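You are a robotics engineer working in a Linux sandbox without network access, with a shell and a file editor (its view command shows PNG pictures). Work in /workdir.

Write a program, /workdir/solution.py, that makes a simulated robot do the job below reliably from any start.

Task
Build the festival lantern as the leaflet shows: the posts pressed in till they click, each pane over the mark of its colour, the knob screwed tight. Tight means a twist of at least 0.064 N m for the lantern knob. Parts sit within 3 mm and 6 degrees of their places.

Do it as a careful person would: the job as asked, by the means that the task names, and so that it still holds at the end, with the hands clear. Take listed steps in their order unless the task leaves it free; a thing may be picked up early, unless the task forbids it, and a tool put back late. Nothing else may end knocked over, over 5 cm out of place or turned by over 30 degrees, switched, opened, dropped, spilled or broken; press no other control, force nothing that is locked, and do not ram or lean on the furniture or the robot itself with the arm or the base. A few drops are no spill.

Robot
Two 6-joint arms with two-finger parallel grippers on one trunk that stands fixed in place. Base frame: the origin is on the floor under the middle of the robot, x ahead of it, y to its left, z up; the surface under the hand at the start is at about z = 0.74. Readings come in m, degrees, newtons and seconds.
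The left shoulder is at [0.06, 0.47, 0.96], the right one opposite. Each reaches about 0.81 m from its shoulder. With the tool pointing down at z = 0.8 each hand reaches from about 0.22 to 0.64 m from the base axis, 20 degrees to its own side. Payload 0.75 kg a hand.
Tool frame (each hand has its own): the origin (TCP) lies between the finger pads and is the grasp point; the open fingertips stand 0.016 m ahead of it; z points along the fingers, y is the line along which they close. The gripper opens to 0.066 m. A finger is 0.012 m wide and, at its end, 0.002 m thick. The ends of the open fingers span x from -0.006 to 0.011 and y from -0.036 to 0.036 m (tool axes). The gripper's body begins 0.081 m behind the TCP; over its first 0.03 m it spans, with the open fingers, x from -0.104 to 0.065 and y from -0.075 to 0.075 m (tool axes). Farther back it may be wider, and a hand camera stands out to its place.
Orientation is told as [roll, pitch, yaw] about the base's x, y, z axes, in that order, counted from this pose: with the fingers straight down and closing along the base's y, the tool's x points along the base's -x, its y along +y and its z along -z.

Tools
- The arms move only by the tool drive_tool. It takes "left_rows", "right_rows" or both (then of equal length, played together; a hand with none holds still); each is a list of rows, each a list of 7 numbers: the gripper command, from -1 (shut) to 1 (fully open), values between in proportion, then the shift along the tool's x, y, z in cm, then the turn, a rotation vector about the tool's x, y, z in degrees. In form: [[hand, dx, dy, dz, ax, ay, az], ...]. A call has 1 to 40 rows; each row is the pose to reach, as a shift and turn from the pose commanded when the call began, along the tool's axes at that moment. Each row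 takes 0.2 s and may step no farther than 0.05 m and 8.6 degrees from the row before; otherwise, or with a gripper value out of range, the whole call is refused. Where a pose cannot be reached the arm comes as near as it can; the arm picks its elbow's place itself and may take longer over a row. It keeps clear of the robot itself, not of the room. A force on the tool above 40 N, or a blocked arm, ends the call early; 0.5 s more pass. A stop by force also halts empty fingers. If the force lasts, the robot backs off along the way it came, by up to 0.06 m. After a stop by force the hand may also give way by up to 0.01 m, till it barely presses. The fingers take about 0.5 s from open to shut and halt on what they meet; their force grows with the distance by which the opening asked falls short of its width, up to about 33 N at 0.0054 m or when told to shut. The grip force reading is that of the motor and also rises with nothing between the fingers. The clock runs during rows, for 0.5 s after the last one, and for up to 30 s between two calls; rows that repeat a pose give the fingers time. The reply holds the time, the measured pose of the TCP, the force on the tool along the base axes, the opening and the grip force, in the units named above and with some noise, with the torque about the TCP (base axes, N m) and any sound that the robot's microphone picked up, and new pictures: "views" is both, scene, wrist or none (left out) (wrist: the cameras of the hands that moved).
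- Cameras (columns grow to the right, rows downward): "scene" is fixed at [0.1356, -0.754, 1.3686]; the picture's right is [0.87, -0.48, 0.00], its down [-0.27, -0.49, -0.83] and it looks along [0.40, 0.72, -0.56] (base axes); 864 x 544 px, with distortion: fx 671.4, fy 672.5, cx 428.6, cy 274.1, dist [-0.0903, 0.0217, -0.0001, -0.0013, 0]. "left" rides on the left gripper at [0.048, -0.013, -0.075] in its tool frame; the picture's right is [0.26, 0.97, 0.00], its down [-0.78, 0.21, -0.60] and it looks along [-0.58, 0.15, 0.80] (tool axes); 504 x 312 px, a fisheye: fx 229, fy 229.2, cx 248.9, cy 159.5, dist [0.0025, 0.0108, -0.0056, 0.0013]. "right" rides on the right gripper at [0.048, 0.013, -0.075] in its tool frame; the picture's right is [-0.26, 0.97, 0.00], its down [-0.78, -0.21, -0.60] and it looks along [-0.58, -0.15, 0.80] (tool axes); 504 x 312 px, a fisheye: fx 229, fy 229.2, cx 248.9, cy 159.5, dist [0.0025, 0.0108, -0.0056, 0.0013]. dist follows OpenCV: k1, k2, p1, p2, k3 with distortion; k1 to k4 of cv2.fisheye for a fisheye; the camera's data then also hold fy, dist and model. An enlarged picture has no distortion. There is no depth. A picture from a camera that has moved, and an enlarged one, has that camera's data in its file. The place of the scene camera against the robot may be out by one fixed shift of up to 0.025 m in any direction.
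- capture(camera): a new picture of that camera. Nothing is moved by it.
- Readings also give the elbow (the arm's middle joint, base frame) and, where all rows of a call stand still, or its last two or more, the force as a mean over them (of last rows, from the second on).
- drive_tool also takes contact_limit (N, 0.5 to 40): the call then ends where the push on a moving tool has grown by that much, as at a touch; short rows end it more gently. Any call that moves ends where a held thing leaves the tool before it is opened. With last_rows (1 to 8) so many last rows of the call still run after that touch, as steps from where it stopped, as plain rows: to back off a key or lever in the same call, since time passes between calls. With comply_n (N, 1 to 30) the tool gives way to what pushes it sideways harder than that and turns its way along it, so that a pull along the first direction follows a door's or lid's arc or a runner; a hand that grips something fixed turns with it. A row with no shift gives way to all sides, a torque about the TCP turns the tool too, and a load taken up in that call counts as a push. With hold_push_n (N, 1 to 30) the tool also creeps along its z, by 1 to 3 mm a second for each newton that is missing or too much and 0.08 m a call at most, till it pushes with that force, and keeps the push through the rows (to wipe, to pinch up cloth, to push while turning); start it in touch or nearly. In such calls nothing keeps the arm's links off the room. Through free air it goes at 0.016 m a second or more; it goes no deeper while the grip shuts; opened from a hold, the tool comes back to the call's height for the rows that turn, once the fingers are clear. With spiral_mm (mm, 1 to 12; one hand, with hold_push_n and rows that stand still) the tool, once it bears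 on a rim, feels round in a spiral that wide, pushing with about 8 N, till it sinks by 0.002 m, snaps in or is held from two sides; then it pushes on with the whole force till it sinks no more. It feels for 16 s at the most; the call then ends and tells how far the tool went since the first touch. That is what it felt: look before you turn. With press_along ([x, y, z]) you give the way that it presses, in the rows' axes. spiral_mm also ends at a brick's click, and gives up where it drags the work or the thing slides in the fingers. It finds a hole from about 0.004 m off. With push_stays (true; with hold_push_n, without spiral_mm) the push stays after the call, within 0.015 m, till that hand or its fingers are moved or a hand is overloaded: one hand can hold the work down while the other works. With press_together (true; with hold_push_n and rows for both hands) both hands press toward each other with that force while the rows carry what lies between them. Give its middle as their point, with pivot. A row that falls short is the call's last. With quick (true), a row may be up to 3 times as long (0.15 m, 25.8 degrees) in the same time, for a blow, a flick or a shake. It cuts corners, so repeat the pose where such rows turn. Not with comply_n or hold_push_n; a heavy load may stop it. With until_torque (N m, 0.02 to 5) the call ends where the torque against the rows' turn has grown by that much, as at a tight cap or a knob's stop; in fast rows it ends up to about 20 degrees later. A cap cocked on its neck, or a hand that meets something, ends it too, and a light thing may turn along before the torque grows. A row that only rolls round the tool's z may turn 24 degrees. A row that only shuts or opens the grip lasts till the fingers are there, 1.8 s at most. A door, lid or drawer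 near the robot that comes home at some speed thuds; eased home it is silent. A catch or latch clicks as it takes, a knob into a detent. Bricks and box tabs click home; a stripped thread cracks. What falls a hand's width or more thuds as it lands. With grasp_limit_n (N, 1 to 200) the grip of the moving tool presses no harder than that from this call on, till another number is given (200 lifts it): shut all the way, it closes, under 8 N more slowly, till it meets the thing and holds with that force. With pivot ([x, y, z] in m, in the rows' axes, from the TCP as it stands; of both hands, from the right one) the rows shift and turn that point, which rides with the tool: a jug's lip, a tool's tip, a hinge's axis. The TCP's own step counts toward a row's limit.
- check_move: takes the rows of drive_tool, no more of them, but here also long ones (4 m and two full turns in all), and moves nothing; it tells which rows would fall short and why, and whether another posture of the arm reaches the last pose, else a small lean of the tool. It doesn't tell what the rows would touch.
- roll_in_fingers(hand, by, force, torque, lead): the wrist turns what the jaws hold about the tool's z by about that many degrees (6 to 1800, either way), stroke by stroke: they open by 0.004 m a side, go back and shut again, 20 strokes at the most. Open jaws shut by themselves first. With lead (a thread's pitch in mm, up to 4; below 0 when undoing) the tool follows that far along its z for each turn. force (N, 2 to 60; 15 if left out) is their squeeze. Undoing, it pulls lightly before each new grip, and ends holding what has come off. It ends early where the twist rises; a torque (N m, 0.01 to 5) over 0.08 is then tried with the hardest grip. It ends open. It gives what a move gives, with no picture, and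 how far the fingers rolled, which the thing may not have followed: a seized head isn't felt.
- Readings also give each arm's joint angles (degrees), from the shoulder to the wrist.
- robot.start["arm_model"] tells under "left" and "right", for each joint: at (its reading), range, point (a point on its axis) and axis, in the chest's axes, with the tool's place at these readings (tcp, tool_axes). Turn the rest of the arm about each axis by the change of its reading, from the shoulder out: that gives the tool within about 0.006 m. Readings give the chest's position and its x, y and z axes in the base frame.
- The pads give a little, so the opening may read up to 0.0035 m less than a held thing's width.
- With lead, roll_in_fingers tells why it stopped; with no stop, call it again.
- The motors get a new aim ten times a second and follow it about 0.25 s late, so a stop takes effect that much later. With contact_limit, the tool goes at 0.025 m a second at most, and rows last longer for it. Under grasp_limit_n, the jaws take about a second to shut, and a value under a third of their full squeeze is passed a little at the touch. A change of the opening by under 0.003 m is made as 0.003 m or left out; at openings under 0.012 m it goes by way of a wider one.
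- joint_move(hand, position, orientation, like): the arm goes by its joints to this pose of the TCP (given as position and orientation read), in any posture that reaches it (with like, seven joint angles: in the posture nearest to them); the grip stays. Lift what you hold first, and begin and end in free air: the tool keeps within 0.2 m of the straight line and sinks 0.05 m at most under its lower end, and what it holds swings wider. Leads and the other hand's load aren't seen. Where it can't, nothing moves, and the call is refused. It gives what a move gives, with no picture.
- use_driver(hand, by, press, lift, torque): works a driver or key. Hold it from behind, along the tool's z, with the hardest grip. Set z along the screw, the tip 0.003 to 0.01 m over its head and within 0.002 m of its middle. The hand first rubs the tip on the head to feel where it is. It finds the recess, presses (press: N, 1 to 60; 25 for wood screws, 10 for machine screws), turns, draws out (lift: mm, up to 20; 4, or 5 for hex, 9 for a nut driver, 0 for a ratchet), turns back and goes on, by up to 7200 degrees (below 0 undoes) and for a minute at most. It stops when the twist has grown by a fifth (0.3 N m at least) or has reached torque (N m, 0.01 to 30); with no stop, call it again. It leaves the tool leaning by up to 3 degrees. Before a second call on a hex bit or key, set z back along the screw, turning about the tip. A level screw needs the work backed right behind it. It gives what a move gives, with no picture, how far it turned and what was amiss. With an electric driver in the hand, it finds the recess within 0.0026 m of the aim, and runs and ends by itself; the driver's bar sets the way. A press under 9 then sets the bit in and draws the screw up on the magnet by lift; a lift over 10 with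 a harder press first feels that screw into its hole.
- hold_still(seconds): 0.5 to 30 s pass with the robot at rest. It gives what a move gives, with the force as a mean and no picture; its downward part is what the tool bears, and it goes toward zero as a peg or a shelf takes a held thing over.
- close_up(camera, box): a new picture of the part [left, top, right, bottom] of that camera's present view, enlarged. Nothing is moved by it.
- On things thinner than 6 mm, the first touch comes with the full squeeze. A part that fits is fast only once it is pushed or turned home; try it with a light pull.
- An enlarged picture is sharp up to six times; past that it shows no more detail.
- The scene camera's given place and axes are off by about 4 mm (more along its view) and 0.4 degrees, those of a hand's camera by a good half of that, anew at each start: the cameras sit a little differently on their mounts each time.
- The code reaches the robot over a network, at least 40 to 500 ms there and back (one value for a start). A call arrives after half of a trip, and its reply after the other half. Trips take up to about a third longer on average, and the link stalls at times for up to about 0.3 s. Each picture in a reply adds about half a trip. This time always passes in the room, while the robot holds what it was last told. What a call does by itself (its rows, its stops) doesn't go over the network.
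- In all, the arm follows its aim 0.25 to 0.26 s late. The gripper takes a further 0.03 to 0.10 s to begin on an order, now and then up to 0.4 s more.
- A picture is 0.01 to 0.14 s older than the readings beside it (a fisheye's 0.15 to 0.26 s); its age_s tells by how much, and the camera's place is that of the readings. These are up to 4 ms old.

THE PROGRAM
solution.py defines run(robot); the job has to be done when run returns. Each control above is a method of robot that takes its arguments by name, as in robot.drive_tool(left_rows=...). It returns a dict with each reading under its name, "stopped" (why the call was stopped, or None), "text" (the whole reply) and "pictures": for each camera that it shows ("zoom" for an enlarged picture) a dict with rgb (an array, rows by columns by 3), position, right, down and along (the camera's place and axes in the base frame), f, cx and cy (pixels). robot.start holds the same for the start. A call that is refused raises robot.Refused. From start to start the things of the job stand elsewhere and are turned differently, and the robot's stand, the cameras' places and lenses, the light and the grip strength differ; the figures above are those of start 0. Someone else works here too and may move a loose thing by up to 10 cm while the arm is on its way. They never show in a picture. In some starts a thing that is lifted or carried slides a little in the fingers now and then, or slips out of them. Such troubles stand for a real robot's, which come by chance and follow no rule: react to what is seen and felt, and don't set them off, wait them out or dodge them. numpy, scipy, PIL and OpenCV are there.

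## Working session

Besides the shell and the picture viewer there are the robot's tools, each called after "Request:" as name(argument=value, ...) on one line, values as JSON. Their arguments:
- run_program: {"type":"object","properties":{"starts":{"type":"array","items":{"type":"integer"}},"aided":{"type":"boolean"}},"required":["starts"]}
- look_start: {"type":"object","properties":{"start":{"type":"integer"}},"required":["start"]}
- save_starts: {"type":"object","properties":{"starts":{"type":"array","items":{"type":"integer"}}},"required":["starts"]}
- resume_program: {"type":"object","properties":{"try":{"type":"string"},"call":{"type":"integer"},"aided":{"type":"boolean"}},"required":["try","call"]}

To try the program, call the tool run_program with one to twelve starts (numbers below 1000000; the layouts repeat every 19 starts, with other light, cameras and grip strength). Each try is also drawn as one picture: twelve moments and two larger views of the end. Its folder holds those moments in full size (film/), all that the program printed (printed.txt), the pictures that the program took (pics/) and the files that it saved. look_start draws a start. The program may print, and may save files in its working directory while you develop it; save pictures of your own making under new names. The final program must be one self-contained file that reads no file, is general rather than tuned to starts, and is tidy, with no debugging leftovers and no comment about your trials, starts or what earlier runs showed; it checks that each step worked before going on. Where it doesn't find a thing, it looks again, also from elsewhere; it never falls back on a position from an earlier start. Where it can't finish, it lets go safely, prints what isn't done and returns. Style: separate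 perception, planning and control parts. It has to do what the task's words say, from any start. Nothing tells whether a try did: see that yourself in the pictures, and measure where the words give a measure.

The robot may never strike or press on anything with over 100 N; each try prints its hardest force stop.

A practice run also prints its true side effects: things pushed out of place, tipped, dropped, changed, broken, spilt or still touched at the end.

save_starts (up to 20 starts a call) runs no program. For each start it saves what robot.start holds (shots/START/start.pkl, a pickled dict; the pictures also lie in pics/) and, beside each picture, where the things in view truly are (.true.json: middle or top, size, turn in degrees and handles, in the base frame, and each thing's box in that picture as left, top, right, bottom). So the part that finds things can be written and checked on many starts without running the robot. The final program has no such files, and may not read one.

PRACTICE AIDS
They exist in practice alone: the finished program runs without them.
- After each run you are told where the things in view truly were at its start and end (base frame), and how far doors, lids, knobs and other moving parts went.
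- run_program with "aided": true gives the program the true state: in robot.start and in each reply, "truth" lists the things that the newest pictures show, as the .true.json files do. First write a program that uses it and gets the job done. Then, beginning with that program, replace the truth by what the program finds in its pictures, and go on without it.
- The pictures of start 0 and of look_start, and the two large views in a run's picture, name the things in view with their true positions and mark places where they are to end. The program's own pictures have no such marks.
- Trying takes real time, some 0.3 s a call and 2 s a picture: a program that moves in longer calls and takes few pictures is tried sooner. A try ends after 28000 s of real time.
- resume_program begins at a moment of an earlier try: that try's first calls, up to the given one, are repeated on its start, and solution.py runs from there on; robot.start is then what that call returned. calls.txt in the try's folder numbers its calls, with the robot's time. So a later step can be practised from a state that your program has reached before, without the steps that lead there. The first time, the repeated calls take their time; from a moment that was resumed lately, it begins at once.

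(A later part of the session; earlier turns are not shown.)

```bash
cd /workdir && cat dev/src/c_vision.py dev/src/d_chain.py
```

```text
# ======================================================================================
# Perception
# ======================================================================================

REACHES = (1.5 * MM, 0.8 * MM, 0.5 * MM)      # how far a fit looks for each edge, round by round


class Lens:
    """A pinhole or fisheye projection."""

    def __init__(self, data):
        self.focal = np.array([data["f"], data.get("fy", data["f"])], float)
        self.centre = np.array([data["cx"], data["cy"]], float)
        self.fisheye = np.array(data["dist"], float) if data.get("model") == "fisheye" else None
        self.size = np.array(data["rgb"].shape[1::-1])

    def project(self, rays):
        if self.fisheye is None:
            return self.centre + self.focal * rays[..., :2] / np.maximum(rays[..., 2:], 1e-4)
        off = np.maximum(norm(rays[..., :2], axis=-1, keepdims=True), 1e-9)
        angle = np.arctan2(off, rays[..., 2:])
        k1, k2, k3, k4 = self.fisheye
        a2 = np.minimum(angle, 1.5) ** 2
        return self.centre + self.focal * rays[..., :2] / off * angle * (1 + a2 * (k1 + a2 * (k2 + a2 * (k3 + a2 * k4))))

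    def inside(self, pixels, border=2):
        within = np.all((pixels > border) & (pixels < self.size - 1 - border), axis=-1)
        if self.fisheye is not None:
            within &= norm(pixels - self.centre, axis=-1) < 0.49 * self.size[0]
        return within


class Picture:
    """What a hand's camera saw, with the camera's true pose and the things that block its view."""

    def __init__(self, data, pose, blockers):
        self.lens, self.rgb = Lens(data), np.asarray(data["rgb"], np.float32)
        self.smooth = cv2.GaussianBlur(self.rgb, (0, 0), 0.8)
        self.pose, self.blockers = pose, blockers

    @property
    def eye(self):
        return self.pose[:3, 3]

    def project(self, points):
        return self.lens.project((points - self.eye) @ self.pose[:3, :3])

    def shows(self, points, others=()):
        """Whether the points lie in the picture, clear of the fingers and of other things."""
        shown = self.lens.inside(self.project(points))
        for (shape, pose), margin in [(b, 1.5 * MM) for b in self.blockers] + [(o, 0.7 * MM) for o in others]:
            rest = np.flatnonzero(shown)
            if len(rest):
                local = inv(pose)
                shown[rest] = ~shape.hides(apply(local, self.eye), apply(local, points[rest]), margin)
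        return shown

    def sample(self, pixels, image=None):
        pixels = pixels.astype(np.float32).reshape(len(pixels), -1, 2)
        return cv2.remap(self.smooth if image is None else image, pixels, None, cv2.INTER_LINEAR,
                         borderMode=cv2.BORDER_REPLICATE)


class Probes:
    """Short scan lines across the edges that a thing would show in a picture."""

    SPACING = 0.5

    def __init__(self, picture, shape, pose, reach, others):
        points, tangents, tints = shape.edges(apply(inv(pose), picture.eye))
        world = apply(pose, points)
        shown = picture.shows(world, others)
        points, tangents, tints, world = points[shown], tangents[shown], tints[shown], world[shown]
        pixels = picture.project(world)
        moves = np.stack([picture.project(world + 1e-5 * axis) - pixels for axis in pose[:3, :3].T], -1) / 1e-5
        along = np.einsum("nij,nj->ni", moves, tangents)
        across = unit(along[:, ::-1] * [1, -1])
        pull = np.einsum("ni,nij->nj", across, moves)
        self.count = len(points)
        self.scale = norm(pull, axis=1)                       # pixels for each metre
        self.jacobian = np.c_[pull, np.cross(points, pull)]   # pixels for each unit of twist
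        self.weight = np.minimum(norm(along, axis=1) / np.maximum(self.scale, 1e-9), 1)
        if not self.count:
            return
        self.half = int(np.clip(reach * np.median(self.scale), 2.5, 90) / self.SPACING) + 2
        self.offsets = np.arange(-self.half, self.half + 1) * self.SPACING
        lines = pixels[:, None] + across[:, None] * self.offsets[:, None]
        colours = np.mean([picture.sample(lines + (unit(along) * k)[:, None]) for k in (-1.5, 0, 1.5)], axis=0)
        change = np.gradient(colours, self.SPACING, axis=1)
        self.steepness = norm(change, axis=2)
        relative = change / (colours + 15)
        strength = self.steepness / (norm(colours, axis=2) + 40)
        agreement = np.einsum("nsc,nc->ns", unit(relative), tints)
        gate = np.where(tints.any(1)[:, None], np.clip(agreement * 2 - 0.4, 0, 1), 1)
        self.response = np.tanh((strength / 0.025) ** 1.5) * gate * picture.lens.inside(lines, 1)
        self.peaks = np.zeros(self.response.shape, bool)
        middle = self.steepness[:, 1:-1]
        self.peaks[:, 1:-1] = (middle > self.steepness[:, :-2]) & (middle >= self.steepness[:, 2:])
        self.quality = self.peaks * self.response * np.sqrt(self.steepness / (self.steepness.max(1, keepdims=True) + 1e-6))

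    def scores(self, steps, blur):
        """How well the edges are met after each of these twists."""
        kernel = np.exp(-0.5 * (np.arange(-3 * blur, 3 * blur + 0.1, self.SPACING) / blur) ** 2)
        side = len(kernel) // 2
        padded = np.pad(self.quality, ((0, 0), (side, len(kernel))))
        spread = np.max([padded[:, i:i + len(self.offsets)] * k for i, k in enumerate(kernel)], axis=0)
        spread[:, [0, -1]] = 0
        spread = (spread * self.weight[:, None]).astype(np.float32)
        rows = np.arange(self.count)
        out = []
        for chunk in np.array_split(steps, len(steps) // 2000 + 1):
            index = np.clip(np.rint(chunk @ self.jacobian.T / self.SPACING).astype(int) + self.half, 0, 2 * self.half)
            out.append(spread[rows, index].sum(1))
        return np.concatenate(out)

    def match(self, reach):
        """For each scan line the offset of the likeliest edge, in pixels, and its strength."""
        sigma = np.maximum(reach * self.scale / 1.5, 1.2)[:, None]
        i = np.clip((self.quality * np.exp(-0.5 * (self.offsets / sigma) ** 2)).argmax(1), 1, 2 * self.half - 1)
        rows = np.arange(self.count)
        before, top, after = (self.steepness[rows, i + k] for k in (-1, 0, 1))
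        fine = np.clip(0.5 * (before - after) / np.minimum(before - 2 * top + after, -1e-6), -1, 1)
        return self.offsets[i] + fine * self.SPACING, self.response[rows, i] * self.peaks[rows, i]


class Fit:
    """A pose found in pictures: share is the part of the expected edges that was met."""

    def __init__(self, pose, share=0.0, count=0, covariance=None):
        self.pose, self.share, self.count, self.covariance = pose, share, count, covariance


def spread_of(shifts, turns, about=np.eye(4)):
    """A covariance of a thing's twists, from deviations in millimetres and degrees of a frame on it."""
    rotation, place = about[:3, :3], about[:3, 3]
    carry = np.block([[rotation, np.cross(place, rotation.T).T], [np.zeros((3, 3)), rotation]])
    return carry @ np.diag(np.r_[np.broadcast_to(shifts, 3) * MM, np.broadcast_to(turns, 3) * DEG] ** 2) @ carry.T


def scan_poses(pictures, shape, pose, covariance, others, keep):
    """The best few poses on a grid that spans the uncertainty of the given pose."""
    root = np.linalg.cholesky(covariance)
    first = [p for p in (Probes(picture, shape, pose, 0, others) for picture in pictures) if p.count]
    if not first:
        return [pose]
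    moved = np.vstack([p.jacobian @ root / p.scale[:, None] for p in first])
    probes = [p for p in (Probes(picture, shape, pose, 2.5 * norm(moved, axis=1).max(), others) for picture in pictures)
              if p.count]
    effect = np.vstack([p.jacobian @ root for p in probes])
    values, directions = np.linalg.eigh(effect.T @ effect / len(effect))
    sizes = np.sqrt(np.maximum(values, 1e-12))
    cell = 1.2
    while np.prod(2 * np.floor(2.5 * sizes / cell) + 1) > 30000:
        cell *= 1.15
    grid = np.stack(np.meshgrid(*[np.arange(-n, n + 1) * cell / size for size, n in
                                  zip(sizes, np.floor(2.5 * sizes / cell))]), -1).reshape(-1, 6)
    grid = grid[norm(grid, axis=1) < 3.2]
    steps = grid @ directions.T @ root.T
    scores = sum(p.scores(steps, 0.75 * cell) for p in probes) / len(effect) - 0.004 * (grid ** 2).sum(1)
    best = []
    for _ in range(keep):
        i = scores.argmax()
        best.append(pose @ twist(steps[i]))
        scores[norm((grid - grid[i]) * sizes, axis=1) < 2.5 * cell] = -np.inf
        if np.isinf(scores.max()):
            break
    return best


def refine_pose(pictures, shape, pose, expected, covariance, others, reaches):
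    """Pulls the thing's edges onto those of the pictures, from a pose that is nearly right."""
    stiffness = inv(covariance)
    fit = Fit(pose)
    for reach in reaches:
        probes = [p for p in (Probes(picture, shape, pose, reach, others) for picture in pictures) if p.count]
        if not probes:
            return fit
        offsets, strengths = (np.concatenate(x) for x in zip(*[p.match(reach) for p in probes]))
        jacobian, scale, weight = (np.concatenate([getattr(p, name) for p in probes])
                                   for name in ("jacobian", "scale", "weight"))
        noise = np.hypot(0.3, 0.1 * MM * scale)
        drift = untwist(inv(expected) @ pose)
        step = np.zeros(6)
        for width in np.geomspace(np.maximum(reach * scale / 2, noise), noise, 6):
            miss = offsets - jacobian @ step
            trust = 0.25 * weight * strengths / (1 + (miss / width) ** 2) ** 2 / noise ** 2
            information = jacobian.T @ (jacobian * trust[:, None]) + stiffness
            step = np.linalg.solve(information, jacobian.T @ (trust * offsets) - stiffness @ drift)
        pose = pose @ twist(step)
        met = weight * np.minimum(2 * strengths, 1) * np.exp(-0.5 * ((offsets - jacobian @ step) / (2 * noise)) ** 2)
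        fit = Fit(pose, met.sum() / weight.sum(), met.sum(), inv(information))
    return fit


def surprise(expected, pose, covariance):
    """The square of how many deviations a pose lies from the expected one."""
    drift = untwist(inv(expected) @ pose)
    return drift @ np.linalg.solve(covariance, drift)


def fit_pose(pictures, shape, expected, covariance, others=(), keep=3):
    """The pose near the expected one at which the shape fits the pictures best."""
    fits = [refine_pose(pictures, shape, pose, expected, covariance, others, REACHES)
            for pose in scan_poses(pictures, shape, expected, covariance, others, keep)]
    return max(fits, key=lambda fit: fit.share - 0.004 * surprise(expected, fit.pose, covariance))


def fit_slid(picture, shape, expected, covariance, others, slides):
    """Like fit_pose, but follows a thing that lies far out, or that has slid along its own z by one of these lengths."""
    fit = fit_pose([picture], shape, expected, covariance, others)
    for _ in range(2):
        if surprise(expected, fit.pose, covariance) < 3:
            break
        expected, again = fit.pose, fit_pose([picture], shape, fit.pose, covariance, others)
        if again.share < fit.share + 0.02:
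            break
        fit = again
    fits = [(fit.share, fit)]
    for slide in slides:
        start = fit.pose @ shift(z=slide)
        other = refine_pose([picture], shape, start, start, covariance, others, REACHES)
        fits.append((other.share - 0.04 - 3 * abs(slide), other))
    return max(fits, key=lambda option: option[0])[1]


def tints_of(rgb):
    """Colours as the logarithms of red over green, of blue over green and of their brightness."""
    logs = np.log(np.asarray(rgb, np.float32) + 10)
    return np.stack([logs[..., 0] - logs[..., 1], logs[..., 2] - logs[..., 1], logs.mean(-1)], -1)


def vivid_likeness(rgb, paint):
    """From 0 to 1, how much each pixel has the hue and depth of a paint, however bright."""
    def chroma(values):
        logs = np.log(np.asarray(values, np.float32) + 10)
        return logs - logs.mean(-1, keepdims=True)

    pixels, wanted = chroma(rgb), chroma(PAINT[paint])
    depth = norm(pixels, axis=-1) + 1e-6
    cosine = pixels @ unit(wanted) / depth
    return np.clip((cosine - 0.8) / 0.12, 0, 1) * np.clip(depth / norm(wanted) * 5 - 1.2, 0, 1)


class TopView:
    """A picture laid onto a grid over the table, as if all that it shows lay at one height."""

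    CELL = 3 * MM
    UNSEEN = 0.25

    def __init__(self, picture, area=WORK_AREA, others=()):
        self.picture, self.others = picture, others
        self.grid = np.stack(np.meshgrid(*[np.arange(a, b, self.CELL) for a, b in zip(*area)], [TABLE], indexing="ij"), -1)[:, :, 0]
        self.pixels, self.paint, self.layer = (functools.cache(f) for f in (self.pixels, self.paint, self.layer))

    def pixels(self, height):
        points = self.grid + UP * height
        return self.picture.project(points), self.picture.shows(points.reshape(-1, 3), self.others).reshape(points.shape[:2])

    def paint(self, name):
        """How much each pixel looks like a paint. Plain paints are told by comparing them with the table."""
        picture = self.picture
        if isinstance(name, tuple):
            return np.max([self.paint(one) for one in name], axis=0)
        if name not in PLAIN_PAINT:
            return vivid_likeness(picture.smooth, name).astype(np.float32)
        tints = tints_of(picture.smooth)
        table = picture.sample(picture.project(TABLE_SAMPLES), tints)[picture.shows(TABLE_SAMPLES), 0]
        warm = table[vivid_likeness(np.exp(np.c_[table[:, 0], 0 * table[:, 0], table[:, 1]] + 5), "table") > 0.5]
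        table = np.median(warm[warm[:, 2] >= np.median(warm[:, 2]) - 0.15], axis=0) if len(warm) > 20 else tints_of(PAINT["table"])
        middle, spread = np.array(PLAIN_PAINT[name])
        return np.exp(-0.5 * (((tints - table - middle) / spread) ** 2).sum(-1) ** 2 / 4).astype(np.float32)

    def layer(self, paint, height):
        pixels, shown = self.pixels(height)
        return np.where(shown, self.picture.sample(pixels, self.paint(paint)), self.UNSEEN).astype(np.float32)

    def mean_around(self, layer, points):
        """For each cell the mean of the layer at these points around it."""
        index = np.rint(points[:, :2] / self.CELL).astype(int)
        half = np.abs(index).max()
        kernel = np.zeros((2 * half + 1, 2 * half + 1), np.float32)
        np.add.at(kernel, tuple((index + half).T), 1 / len(points))
        return cv2.filter2D(layer, -1, kernel, borderType=cv2.BORDER_REPLICATE)

    def spot(self, pattern, count):
        """The likeliest places of a pattern: scores, and poses on the table."""
        scores = np.array([sum(weight * self.mean_around(self.layer(paint, height), points @ turn(UP * yaw).T)
                               for paint, height, points, weight in pattern.patches) for yaw in pattern.yaws])
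        best, yaws = scores.max(0), pattern.yaws[scores.argmax(0)]
        found = []
        for _ in range(count):
            cell = np.unravel_index(best.argmax(), best.shape)
            found.append((best[cell], upright(self.grid[cell], yaws[cell])))
            best[norm(self.grid - self.grid[cell], axis=2) < 0.02] = -np.inf
        return found


class Overview(TopView):
    """The top views of several pictures, laid over each other."""

    def __init__(self, pictures, others=()):
        super().__init__(pictures[0])
        self.views = [TopView(picture, others=others) for picture in pictures]

    def layer(self, paint, height):
        return np.mean([view.layer(paint, height) for view in self.views], axis=0)

    def room(self, base):
        """For each cell, how far it is to the nearest place that is neither bare table nor under the base."""
        bare = np.max([view.layer("table", 0) for view in self.views], axis=0) > 0.5
        bare |= norm(self.grid - base, axis=2) < 0.095
        bare = cv2.morphologyEx(bare.astype(np.uint8), cv2.MORPH_CLOSE, np.ones((4, 4), np.uint8))
        return cv2.distanceTransform(np.pad(bare, 1), cv2.DIST_L2, 5)[1:-1, 1:-1] * self.CELL


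def pane_colour(picture, pose, others):
    """The colour of the pane at this pose, or None if it does not show plainly."""
    points = apply(pose, box(np.linspace(-0.022, 0.022, 12), [0], np.linspace(0.03, 0.1, 15)))
    points = points[picture.shows(points, others)]
    if len(points) < 10:
        return None
    rgb = picture.sample(picture.project(points))
    votes = np.array([vivid_likeness(rgb, colour).mean() for colour in PANE_COLOURS])
    return PANE_COLOURS[votes.argmax()] if votes.max() > 0.2 + 2 * np.median(votes) else None


def looks_golden(picture, shape, pose):
    """Whether the picture shows the colour of polished brass where this shape is."""
    points = apply(pose, shape.cloud * [0.85, 0.85, 1])
    points = points[picture.shows(points)]
    return len(points) > 0 and vivid_likeness(picture.sample(picture.project(points)), "gold").mean() > 0.45


# ======================================================================================
# Planning
# ======================================================================================

JOINTS = [0, 1, 3, 4, 5, 6]          # the readings hold one entry that is no joint
LEAST_ELBOW = 33 * DEG               # straighter than this the arm cannot be placed well
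LEAST_WRIST = 14 * DEG               # and straighter than this the wrist winds up
LIMIT_MARGIN = 7 * DEG


def tool_rotation(yaw, tilt=0.0, lean=0.0):
    """Fingers down and turned by yaw; tilt swings them away from the camera, lean to the side."""
    return turn(UP * yaw) @ turn([0, -tilt, 0]) @ turn([lean, 0, 0]) @ FINGERS_DOWN


def camera_pose(picture):
    axes = np.array([picture["right"], picture["down"], picture["along"]], float).T
    return frame(Rotation.from_matrix(axes).as_matrix(), picture["position"])


class Chain:
    """The kinematics of one arm. Joint angles are always those that the motors read."""

    def __init__(self, start, side):
        model = start["arm_model"][side]
        chest = frame(np.array(start["chest axes"]).T, start["chest position"])
        self.home = np.array(model["at"])[JOINTS] * DEG
        self.axes = unit(np.array(model["axis"])[JOINTS] @ chest[:3, :3].T)
        self.points = apply(chest, np.array(model["point"])[JOINTS])
        self.limits = np.array(model["range"])[JOINTS] * DEG + [LIMIT_MARGIN, -LIMIT_MARGIN]
        self.limits[[2, 4], 0] = LEAST_ELBOW, LEAST_WRIST
        axes = Rotation.from_matrix(np.array(model["tool_axes"]).T).as_matrix()
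        self.tool = chest @ frame(axes, model["tcp"])
        self.shoulder = self.points[1]
        self.hand_length = norm(self.tool[:3, 3] - self.points[4])
        self.given_mount = inv(self.tool) @ camera_pose(start["pictures"][side])
        self.mount = self.given_mount
        self.offsets = np.zeros(6)

    def links(self, q):
        """The tool's pose as the motors read it, with each joint's axis and point."""
        pose, axes, points = np.eye(4), np.empty((6, 3)), np.empty((6, 3))
        for j, (axis, point, angle) in enumerate(zip(self.axes, self.points, q - self.home)):
            axes[j], points[j] = pose[:3, :3] @ axis, pose[:3, :3] @ point + pose[:3, 3]
            rotation = turn(axis * angle)
            pose = pose @ frame(rotation, point - rotation @ point)
        return pose @ self.tool, axes, points

    def read_pose(self, q):
        return self.links(q)[0]

    def pose(self, q):
        """Where the tool truly is."""
        return self.links(q + self.offsets)[0]

    def jacobian(self, q, point):
        """How a point that rides with the tool shifts and turns with each joint."""
        _, axes, points = self.links(q + self.offsets)
        return np.vstack([np.cross(axes, point - points).T, axes.T])

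    def read_joints(self, target, seed):
        """The joint angles near the seed at which the motors read this pose, or None."""
        q = np.array(seed, float)
        for _ in range(30):
            pose, axes, points = self.links(q)
            error = np.r_[target[:3, 3] - pose[:3, 3],
                          cv2.Rodrigues(target[:3, :3] @ pose[:3, :3].T)[0].ravel()]
            if np.abs(error).max() < 2e-5:
                return q
            jac = np.vstack([np.cross(axes, pose[:3, 3] - points).T, axes.T])
            step = np.linalg.solve(jac.T @ jac + 1e-7 * np.eye(6), jac.T @ error)
            q += step * min(1, 0.5 / np.abs(step).max())
        return None

    def wrist(self, pose):
        return pose[:3, 3] - self.hand_length * pose[:3, 2]

    def stretch(self, pose):
        return norm(self.wrist(pose) - self.shoulder)

    def joints(self, target, seed=None, slack=0.0):
        """The joint angles, within their limits and the slack, that truly bring the tool to a pose, or None."""
        if not 0.2 < self.stretch(target) < 0.603:
            return None
        if seed is None:
            azimuth = bearing(self.wrist(target) - self.shoulder)
            roll = wrap(bearing(target[:3, 1]) - np.pi / 2 - azimuth)
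            seed = np.array([azimuth * self.axes[0, 2], 0.5, 1.3, 0.0, 1.3, 0.0])
            seed[5] = roll * np.sign(self.links(seed)[1][5, 2])
        q = self.read_joints(target, seed + self.offsets)
        if q is None:
            return None
        q -= self.offsets
        return q if np.all((q > self.limits[:, 0] - slack) & (q < self.limits[:, 1] + slack)) else None

    def sharpen(self, q, read_pose, turn_error):
        """Joint angles that are known only roughly, made exact by the pose that was read with them."""
        pose, axes, points = self.links(q)
        weights = 1 / np.r_[[0.05 * MM] * 3, [turn_error] * 3]
        jac = np.vstack([np.cross(axes, pose[:3, 3] - points).T, axes.T]) * weights[:, None]
        return q + np.linalg.solve(jac.T @ jac + np.eye(6) / (0.05 * DEG) ** 2, jac.T @ (gap(pose, read_pose) * weights))

    def nudge(self, q, target, tip, fixed, give=0.15 * MM):
        """Joint angles near q that bring the tip, a point of the tool, to where the target pose has it.

        The fixed joints stay as they are; the tool's tilt and, by give, the tip's height make up for that.
        """
        weights = 1 / np.r_[0.1 * MM, 0.1 * MM, give, 1 * DEG, 1 * DEG, 0.5 * DEG]
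        free = np.setdiff1d(np.arange(6), fixed)
        q = q.copy()
        for _ in range(2):
            pose = self.pose(q)
            error = np.r_[apply(target, tip) - apply(pose, tip), gap(pose, target)[3:]] * weights
            jac = self.jacobian(q, apply(pose, tip))[:, free] * weights[:, None]
            q[free] += np.linalg.solve(jac.T @ jac + np.eye(len(free)) / (3 * DEG) ** 2, jac.T @ error)
        return q

    def line(self, q, target, step):
        """Joint angles along the straight way of the tool to a pose, or None."""
        start = self.pose(q)
        move = gap(start, target)
        count = int(np.ceil(max(norm(move[:3]) / step, norm(move[3:]) / (5 * DEG), 1)))
        path = []
        for share in np.arange(1, count + 1) / count:
            q = self.joints(frame(turn(move[3:] * share) @ start[:3, :3], start[:3, 3] + move[:3] * share), q, 5 * DEG)
            if q is None:
                return None
            path.append(q)
        return path

    def swing(self, q, goal):
        """Joint angles from one posture to another: the wrist goes straight and never winds up."""
        first, last = self.pose(q), self.pose(goal)
        a, b = self.wrist(first), self.wrist(last)
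        far = max(norm(b - a), norm(last[:3, 3] - first[:3, 3]))
        count = int(np.ceil(max(far / 0.035, np.abs(goal - q).max() / (6.5 * DEG), 1)))
        path = []
        for share in np.arange(1, count) / count:
            between = q + (goal - q) * share
            rotation = self.pose(between)[:3, :3]
            found = self.joints(frame(rotation, a + (b - a) * share + self.hand_length * rotation[:, 2]), between)
            path.append(between if found is None else found)
        return path + [goal]


def calibrate(chains, sightings):
    """Fits joint offsets and camera mounts to sightings of the lantern base.

    A sighting holds the arm's side, its joint angles, the base's pose in the camera's frame
    and a key that is the same for all sightings of the base in one place. Returns the base's
    pose for each key.
    """
    sides, keys = list(chains), sorted({s[3] for s in sightings})
    first = {}
    for side, q, seen, key in reversed(sightings):
        pose = chains[side].pose(q) @ chains[side].mount @ seen
        first[key] = [pose[0, 3], pose[1, 3], yaw_of(pose)]
    spread = np.tile(np.r_[[1.5 * DEG] * 6, [2 * MM] * 3, [0.25 * DEG] * 3], len(sides))

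    def unpack(x):
        arms = {side: (x[12 * i:12 * i + 6], chains[side].given_mount @ twist(x[12 * i + 6:12 * i + 12]))
                for i, side in enumerate(sides)}
        rest = x[len(spread):]
        bases = {key: upright((*rest[1 + 3 * i:3 + 3 * i], rest[0]), rest[3 + 3 * i]) for i, key in enumerate(keys)}
        return arms, bases

    def errors(x):
        arms, bases = unpack(x)
        out = [x[:len(spread)] / spread, [(x[len(spread)] - TABLE - BASE_HEIGHT) / (2 * MM)]]
        for side, q, seen, key in sightings:
            offsets, mount = arms[side]
            miss = inv(bases[key]) @ chains[side].read_pose(q + offsets) @ mount @ seen
            out += [miss[:3, 3] / (0.25 * MM), cv2.Rodrigues(miss[:3, :3])[0].ravel() / (0.1 * DEG)]
        return np.concatenate(out)

    guess = np.concatenate([np.r_[chains[side].offsets, untwist(inv(chains[side].given_mount) @ chains[side].mount)]
                            for side in sides] + [[TABLE + BASE_HEIGHT]] + [first[key] for key in keys])
    rough = least_squares(errors, guess, x_scale=0.01, max_nfev=10).x
    arms, bases = unpack(least_squares(errors, rough, x_scale=0.01, loss="soft_l1", f_scale=2, max_nfev=15).x)
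    for side, (offsets, mount) in arms.items():
        chains[side].offsets, chains[side].mount = offsets, mount
    return bases
```

```bash
cd /workdir && cat dev/src/e_world.py
```

```text
NOWHERE = shift(5, 0, 0)


class Thing:
    """A shape at a pose. It rides with its holder: another thing, an arm or nothing."""

    def __init__(self, kind, pose, holder=None):
        self.kind, self.shape, self.local, self.holder = kind, SHAPES[kind], pose, holder
        self.colour, self.handling = None, HANDLING.get(kind)
        self.slot, self.home = pose, None      # its first place on its holder, and where it was last picked up
        self.failed_grips = []                 # the lines along which the fingers have closed on it in vain

    @property
    def pose(self):
        return self.local if self.holder is None else self.holder.pose @ self.local

    @property
    def position(self):
        return self.pose[:3, 3]

    def put(self, pose, holder=None):
        self.holder, self.local = holder, pose if holder is None else inv(holder.pose) @ pose


class World:
    """All things whose places are known."""

    def __init__(self):
        self.things = [Thing("robot", np.eye(4))]
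        self.floor = TABLE + 0.145       # the hands stay above all that may stand there, till it has been seen

    def add(self, kind, pose, holder=None):
        self.things.append(Thing(kind, pose, holder))
        return self.things[-1]

    def on(self, holder, kind=None):
        return [thing for thing in self.things if thing.holder is holder and kind in (None, thing.kind)]

    def on_tray(self, pose, height):
        """A pose on the table or, if it lies in the tray, that pose raised to a height over the tray's floor."""
        tray = self.on(None, "tray")[0].pose
        place = apply(inv(tray), pose[:3, 3])[:2]
        if np.any(np.abs(place) > TRAY_INSIDE):
            return pose
        return frame(pose[:3, :3], (*pose[:2, 3], apply(tray, (*place, TRAY_FLOOR + height))[2]))

    def family(self, thing):
        return [thing, *self.on(thing)]

    def landmarks(self, thing):
        """The parts on a thing that help to place it.

        The bare marks tell more than the first few posts, and the ring more than what lies in its shadow.
        """
        parts = [part for part in self.on(thing) if part.kind not in ROUND_KINDS]
        return self.on(thing, "ring") or (parts if thing.kind == "rack" or len(parts) >= 6 else [])

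    def group(self, thing):
        return Group([(thing.shape, np.eye(4))] + [(part.shape, part.local) for part in self.landmarks(thing)])

    def scenery(self, without=()):
        return [(thing.shape, thing.pose) for thing in self.things if thing not in without]


class Clearance:
    """Tells how far a hand and its load stay from the table and from the things not ignored."""

    def __init__(self, world, openings, load=None, ignore=()):
        """The fingers may move between the openings. load is a shape with its pose in the tool's frame."""
        self.cloud = np.vstack([apply(pose, shape.cloud) for shape, pose in world.scenery(ignore)])
        parts = [(Solid(np.vstack([solid.corners + (0, side * opening / 2, 0) for opening in np.ravel(openings)])), np.eye(4))
                 for finger, side in zip(FINGERS, (1, -1)) for solid in finger.solids]
        parts += [(solid, np.eye(4)) for solid in HAND.solids]
        if load:
            parts.append((load[0].hull, load[1]))
        self.planes = [solid.planes @ inv(pose) for solid, pose in parts]
        corners = [apply(pose, solid.corners) for solid, pose in parts]
        self.bounds = [(c.min(0) - 0.03, c.max(0) + 0.03) for c in corners]
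        self.corners, self.floor = np.vstack(corners), world.floor

    def __call__(self, tool):
        corners = apply(tool, self.corners)
        room = min(corners[:, 2].min() - self.floor, 0.03)
        near = self.cloud[self.cloud[:, 2] > corners[:, 2].min() - 0.03]
        local = apply(inv(tool), near[norm(near - tool[:3, 3], axis=1) < 0.3])
        for planes, (low, high) in zip(self.planes, self.bounds):
            points = local[np.all((local > low) & (local < high), axis=1)]
            if len(points):
                room = min(room, (points @ planes[:, :3].T + planes[:, 3]).max(1).min())
        return room


ROUTE_MARGIN = 0.018


def plan_route(chain, clearance, q, goal):
    """Joint angles along a way between two postures that keeps clear of everything, or None."""
    ends = [chain.pose(q), chain.pose(goal)]
    rooms = [clearance(end) for end in ends]

    def free_leg(a, b):
        path = chain.swing(a, b)
        for before, after in zip([a] + path, path):
            for pose in (chain.pose((before + after) / 2), chain.pose(after)):
                need = min(room - 2 * MM + 0.25 * norm(pose[:3, 3] - end[:3, 3]) for end, room in zip(ends, rooms))
                if clearance(pose) < min(need, ROUTE_MARGIN):
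                    return None
        return path

    def through(vias):
        stops, path = [q, *vias, goal], []
        for a, b in zip(stops, stops[1:]):
            leg = None if b is None else free_leg(a, b)
            if leg is None:
                return None
            path += leg + leg[-1:]
        return path

    def raised(seed, z):
        pose = chain.pose(seed)
        pose[2, 3] = max(pose[2, 3], z)
        inward = unit((chain.shoulder - pose[:3, 3]) * [1, 1, 0])
        options = (chain.joints(frame(position=inward * back) @ pose, seed) for back in np.arange(0, 0.13, 0.01))
        return next((option for option in options if option is not None), None)

    def proposals():
        yield []
        for z in np.arange(min(end[2, 3] for end in ends) + 0.03, 1.13, 0.025):
            yield [raised(end, z) for end, pose in zip((q, goal), ends) if pose[2, 3] < z]
        random = np.random.default_rng(0)
        for _ in range(150):
            seeds = [q + (goal - q) * share for share in np.sort(random.random(random.integers(1, 3)))]
            yield [chain.joints(frame(position=random.normal((0, 0, 0.05), 0.06)) @ chain.pose(seed), seed)
                   for seed in seeds]

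    return next((path for path in map(through, proposals()) if path), None)


def view_posture(chain, target, distance, roll=0.0, tilt=0.0, lean=0.0, off=22 * DEG):
    """Joint angles at which the camera sees a point from a distance, so far off the tool's axis, or None."""
    rotation = tool_rotation(bearing(target - chain.shoulder) + roll, tilt, lean)
    sight = chain.mount[:3, 3] * [1, 0, 1] + distance * np.array([-np.sin(off), 0, np.cos(off)])
    return chain.joints(frame(rotation, target - rotation @ sight))


def free_view(chain, clearance, target, distance, *angles):
    """Like view_posture, but from farther off where the hand would otherwise come near to something."""
    for more in np.arange(0, 0.2, 0.025):
        q = view_posture(chain, target, distance + more, *angles)
        if q is not None and clearance(chain.pose(q)) > 0.025:
            return q
    return None


def grips_at(point, yaws, tilts, spot=PAD):
    """Poses of the tool, in a thing's frame, with a spot of the tool at a point. Takes millimetres and degrees."""
    return [frame(tool_rotation(yaw * DEG, tilt * DEG), np.array(point) * MM) @ shift(*-spot)
            for tilt in tilts for yaw in yaws]


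def turned(poses, angles):
    return [upright((0, 0, 0), angle * DEG) @ pose for angle in angles for pose in poses]


class Handling:
    """How one kind of part is taken and put in. Lengths are given in millimetres.

    width is what the fingers close on and opening how far they open for it; angles are the turns that
    leave the part as it was; foot is its lowest point and depth how far that goes into the seat;
    lift frees it from where it stood, and watch is the height from which the seat shows past it.
    """

    def __init__(self, grips, width, opening, angles=(), depth=0, lift=0, watch=0, foot=0, spare_grips=()):
        self.grips, self.spare_grips, self.angles = grips, spare_grips, angles
        self.width, self.opening, self.depth, self.lift, self.watch = np.array([width, opening, depth, lift, watch]) * MM
        self.foot = UP * foot * MM


ROUND, SIXFOLD, TWOFOLD = range(0, 360, 20), range(0, 360, 60), (0, 180)
HANDLING = {
    "candle": Handling(grips_at((0, 0, 31), ROUND, (15, 25, 35)), 38, 62, ROUND, 6, 25, 25),
    "post": Handling(grips_at((0, 0, 82), range(30, 390, 60), (0, 12, 22, 32)), 17, 38, SIXFOLD, 13, 32, 15, foot=-13),
    "pane": Handling(turned([grip for tilt in (0, 12, -12, 24, -24) for grip in grips_at((tilt / 3, 0, 92), [0], [tilt])],
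                            TWOFOLD), 3, 24, TWOFOLD, 106, 30, 20),
    "ring": Handling(turned(grips_at((0, 54.8, 7), TWOFOLD, (0, 12, -12)), SIXFOLD), 29, 52, SIXFOLD, 10, 25, 20),
    "dome": Handling(grips_at((0, 0, 48), ROUND, (0, 12, 24, 34)), 23, 48, ROUND, 6, 25, 25),
    "knob": Handling(turned(grips_at((-PAD[0] / MM, 0, 9.5), [0], [0]), ROUND), 24, 44, ROUND, 5, 25, 42,
                     spare_grips=grips_at((0, 0, 15.5), ROUND, [0])),
    "base": Handling(turned(grips_at((0, 48.1, -2), TWOFOLD, (0, 15, -15)), SIXFOLD), 57, 66),
}
RIGHTING_LIFT = 40 * MM
PIN_GRIPS = grips_at((0, 0, POST_BODY / MM - 1), range(30, 390, 60), (0, 12, 22), FINGERTIP)


def lantern_grips(parts):
    """The grips by which the lantern, with these parts on it, is best drawn over the table, and their handling."""
    panes, posts, candles, rings, domes = ([part.local for part in parts if part.kind == kind]
                                           for kind in ("pane", "post", "candle", "ring", "dome"))
    for kind, tops in (("dome", domes), ("ring", rings)):
        if tops:
            return [tops[0] @ grip for grip in HANDLING[kind].grips], HANDLING[kind]
    if panes:
        return [pane @ grip for pane in panes for grip in grips_at((0, 0, 92), TWOFOLD, [0])], HANDLING["pane"]
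    if posts:
        return [upright(post[:3, 3], bearing(post[:3, 3])) @ grip
                for post in posts for grip in grips_at((0, 0, 99), (90, 270), [0])], HANDLING["post"]
    if candles:
        return grips_at((0, 0, 14), ROUND, (0, 15)), HANDLING["candle"]
    return HANDLING["base"].grips, HANDLING["base"]


def rise_over(thing, grip):
    """How far above a grip the fingertips are clear of the thing."""
    return apply(thing.pose, thing.shape.corners)[:, 2].max() - apply(thing.pose @ grip, PAD)[2] + 0.02


def strain(q):
    """How awkward a posture is: near 0 for an easy one."""
    if q is None:
        return np.inf
    degrees = q / DEG
    return (max(52 - degrees[2], 0) / 14) ** 2 + (max(40 - degrees[4], 0) / 18) ** 2 + (degrees[3] / 45) ** 2 + (degrees[5] / 130) ** 2


def calibration_postures(chain, clearance, base, count):
    """Postures that show the base and differ as much as they can; the plainest one comes first."""
    pool = []
    for angles in itertools.product((0, 40, -40, 80, -80), (10, -12, 28), (0, 25, -25)):
        q = free_view(chain, clearance, base[:3, 3], 0.25, *np.array(angles) * DEG)
        eye = None if q is None else (chain.pose(q) @ chain.mount)[:3, 3]
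        if strain(q) < 2.5 and ROBOT_PLATE.hides(eye, apply(base, BASE.corners), 0.01).mean() < 0.2:
            pool.append(q)
    chosen = pool[:1]
    while len(chosen) < min(count, len(pool)):
        chosen.append(max(pool, key=lambda q: min(norm((q - other) * [1, 1, 1, 1.5, 1, 0.7]) for other in chosen)))
    return chosen[:1] + sorted(chosen[1:], key=lambda q: q[5])


def strain_over(chain, pose, rise):
    """The strain of going straight up and down between a pose and a height above it."""
    low = chain.joints(pose)
    return np.inf if low is None else max(strain(low), strain(chain.joints(shift(z=rise) @ pose, low)))


def slant(grip, scale):
    return ((np.pi - tilt_of(grip)) / scale) ** 2


def crowding(room):
    return np.inf if room < 1.5 * MM else (max(9 * MM - room, 0) / (5 * MM)) ** 2


def choose_seat(chain, clearance, handling, seat, held):
    """The easiest of the ways in which a part held like this fits its seat: the cost and the part's pose."""
    best = (np.inf, None)
    for angle in handling.angles:
        pose = seat @ upright((0, 0, 0), angle * DEG)
        cost = strain_over(chain, pose @ inv(held), handling.depth + handling.watch)
        if cost < best[0]:
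            best = min(best, (cost + crowding(clearance(pose @ inv(held))), pose), key=lambda option: option[0])
    return best


def choose_grip(chain, world, thing, seat):
    """The grip by which a part is most easily taken and put in its seat, or None."""
    handling = thing.handling
    clearance = Clearance(world, (handling.width, handling.opening), ignore=[thing])

    def first_cost(grip):
        pose = thing.pose @ grip
        shunned = sum(3 * (pose[:3, 1] @ axis) ** 8 for axis in thing.failed_grips)
        return strain_over(chain, pose, max(rise_over(thing, grip), handling.lift)) + slant(grip, 35 * DEG) + shunned

    best = (np.inf, None)
    for grips in (handling.grips, handling.spare_grips):
        for cost, grip in sorted(((first_cost(grip), grip) for grip in grips), key=lambda option: option[0]):
            if cost < best[0]:
                cost += crowding(clearance(thing.pose @ grip))
            if cost < best[0]:
                cost += choose_seat(chain, clearance, handling, seat, inv(grip))[0]
            if cost < best[0]:
                best = (cost, grip)
        if best[1] is not None:
            break
    return best[1]


def choose_righting(chain, world, thing):
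    """How a toppled part is best set on its foot: the grip and the tool's pose for letting go, or None twice."""
    clearance = Clearance(world, (thing.handling.width, thing.handling.opening), ignore=[thing])
    waist = apply(thing.pose, UP * WAISTS[thing.kind])
    ground = shift(*waist[:2], apply(thing.pose, thing.shape.corners)[:, 2].min() + 2 * MM)

    def effort(tool):
        cost = strain_over(chain, tool, RIGHTING_LIFT)
        return cost + crowding(clearance(tool)) if cost < np.inf else cost

    best = (np.inf, None, None)
    for sense, first in itertools.product((1, -1), (45, 35, 20, 0, -20)):
        rotation = tool_rotation(bearing(-sense * thing.pose[:3, 2]), sense * first * DEG)
        grip = inv(thing.pose) @ frame(rotation, waist) @ shift(*-PAD)
        first_cost = effort(thing.pose @ grip)
        for second, yaw in itertools.product((45, 35, 20), ROUND):
            rotation = tool_rotation(yaw * DEG, -sense * second * DEG) @ grip[:3, :3].T
            pose = ground @ resting_pose(thing.kind, rotation)
            cost = first_cost + (tilt_of(pose) / (12 * DEG)) ** 2
            if cost < best[0]:
                best = min(best, (cost + effort(pose @ grip), grip, pose @ grip), key=lambda option: option[0])
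    return best[1:]


def choose_touch(chain, clearance, thing, grips):
    """The easiest of these grips on a thing that stays where it is: the cost and the grip."""
    options = [(strain_over(chain, thing.pose @ grip, rise_over(thing, grip)) + slant(grip, 7 * DEG), grip)
               for grip in grips]
    return min(((cost + crowding(clearance(thing.pose @ grip)), grip) for cost, grip in options if cost < np.inf),
               key=lambda option: option[0], default=(np.inf, None))


def haul_poses(start, move, angle):
    count = int(max(norm(move) / (6 * MM), abs(angle) / (4 * DEG))) + 2
    return [upright(start[:3, 3] + move * share, yaw_of(start) + angle * share) for share in np.linspace(0, 1, count)]


def choose_haul(chain, clearance, grips, poses):
    """The easiest grip by which the lantern can be drawn through these poses: the cost and the grip."""
    best = (np.inf, None)
    for grip in grips:
        cost, q = strain_over(chain, poses[0] @ grip, 0.04) + slant(grip, 20 * DEG), None
        worst = strain_over(chain, poses[-1] @ grip, 0.04)
        for pose in poses[::3]:
            if cost + worst < best[0]:
                q = chain.joints(pose @ grip, q)
                worst = max(worst, strain(q) + crowding(clearance(pose @ grip)))
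        if cost + worst < best[0]:
            best = (cost + worst, grip)
    return best


def choose_work_place(grid, room, base, left, right):
    """A place for the lantern that both arms reach well, and to which the base can slide over bare table."""
    def away(chain):
        return norm((grid - chain.shoulder)[..., :2], axis=2)

    cost = (2 * np.maximum(away(right) - 0.525, 0) + np.maximum(away(left) - 0.55, 0) + np.maximum(0.29 - grid[..., 0], 0)
            + 3 * np.maximum(0.094 - room, 0) + 0.02 * norm(grid - base, axis=2))
    start = np.array(np.unravel_index(norm(grid - base, axis=2).argmin(), cost.shape))
    least = min(room[tuple(start)], 0.084)
    for cell in zip(*np.unravel_index(np.argsort(cost, axis=None), cost.shape)):
        if room[tuple(np.linspace(start, cell, 30).round().astype(int).T)].min() >= least:
            return grid[cell]


def choose_facing(chain, place):
    """The way that the middle one of three bays is to face. Far out, the hand only reaches bays that stand obliquely."""
    way = (chain.shoulder - place)[:2]
    return bearing(way) + (30 * DEG if norm(way) > 0.575 else 0)
```

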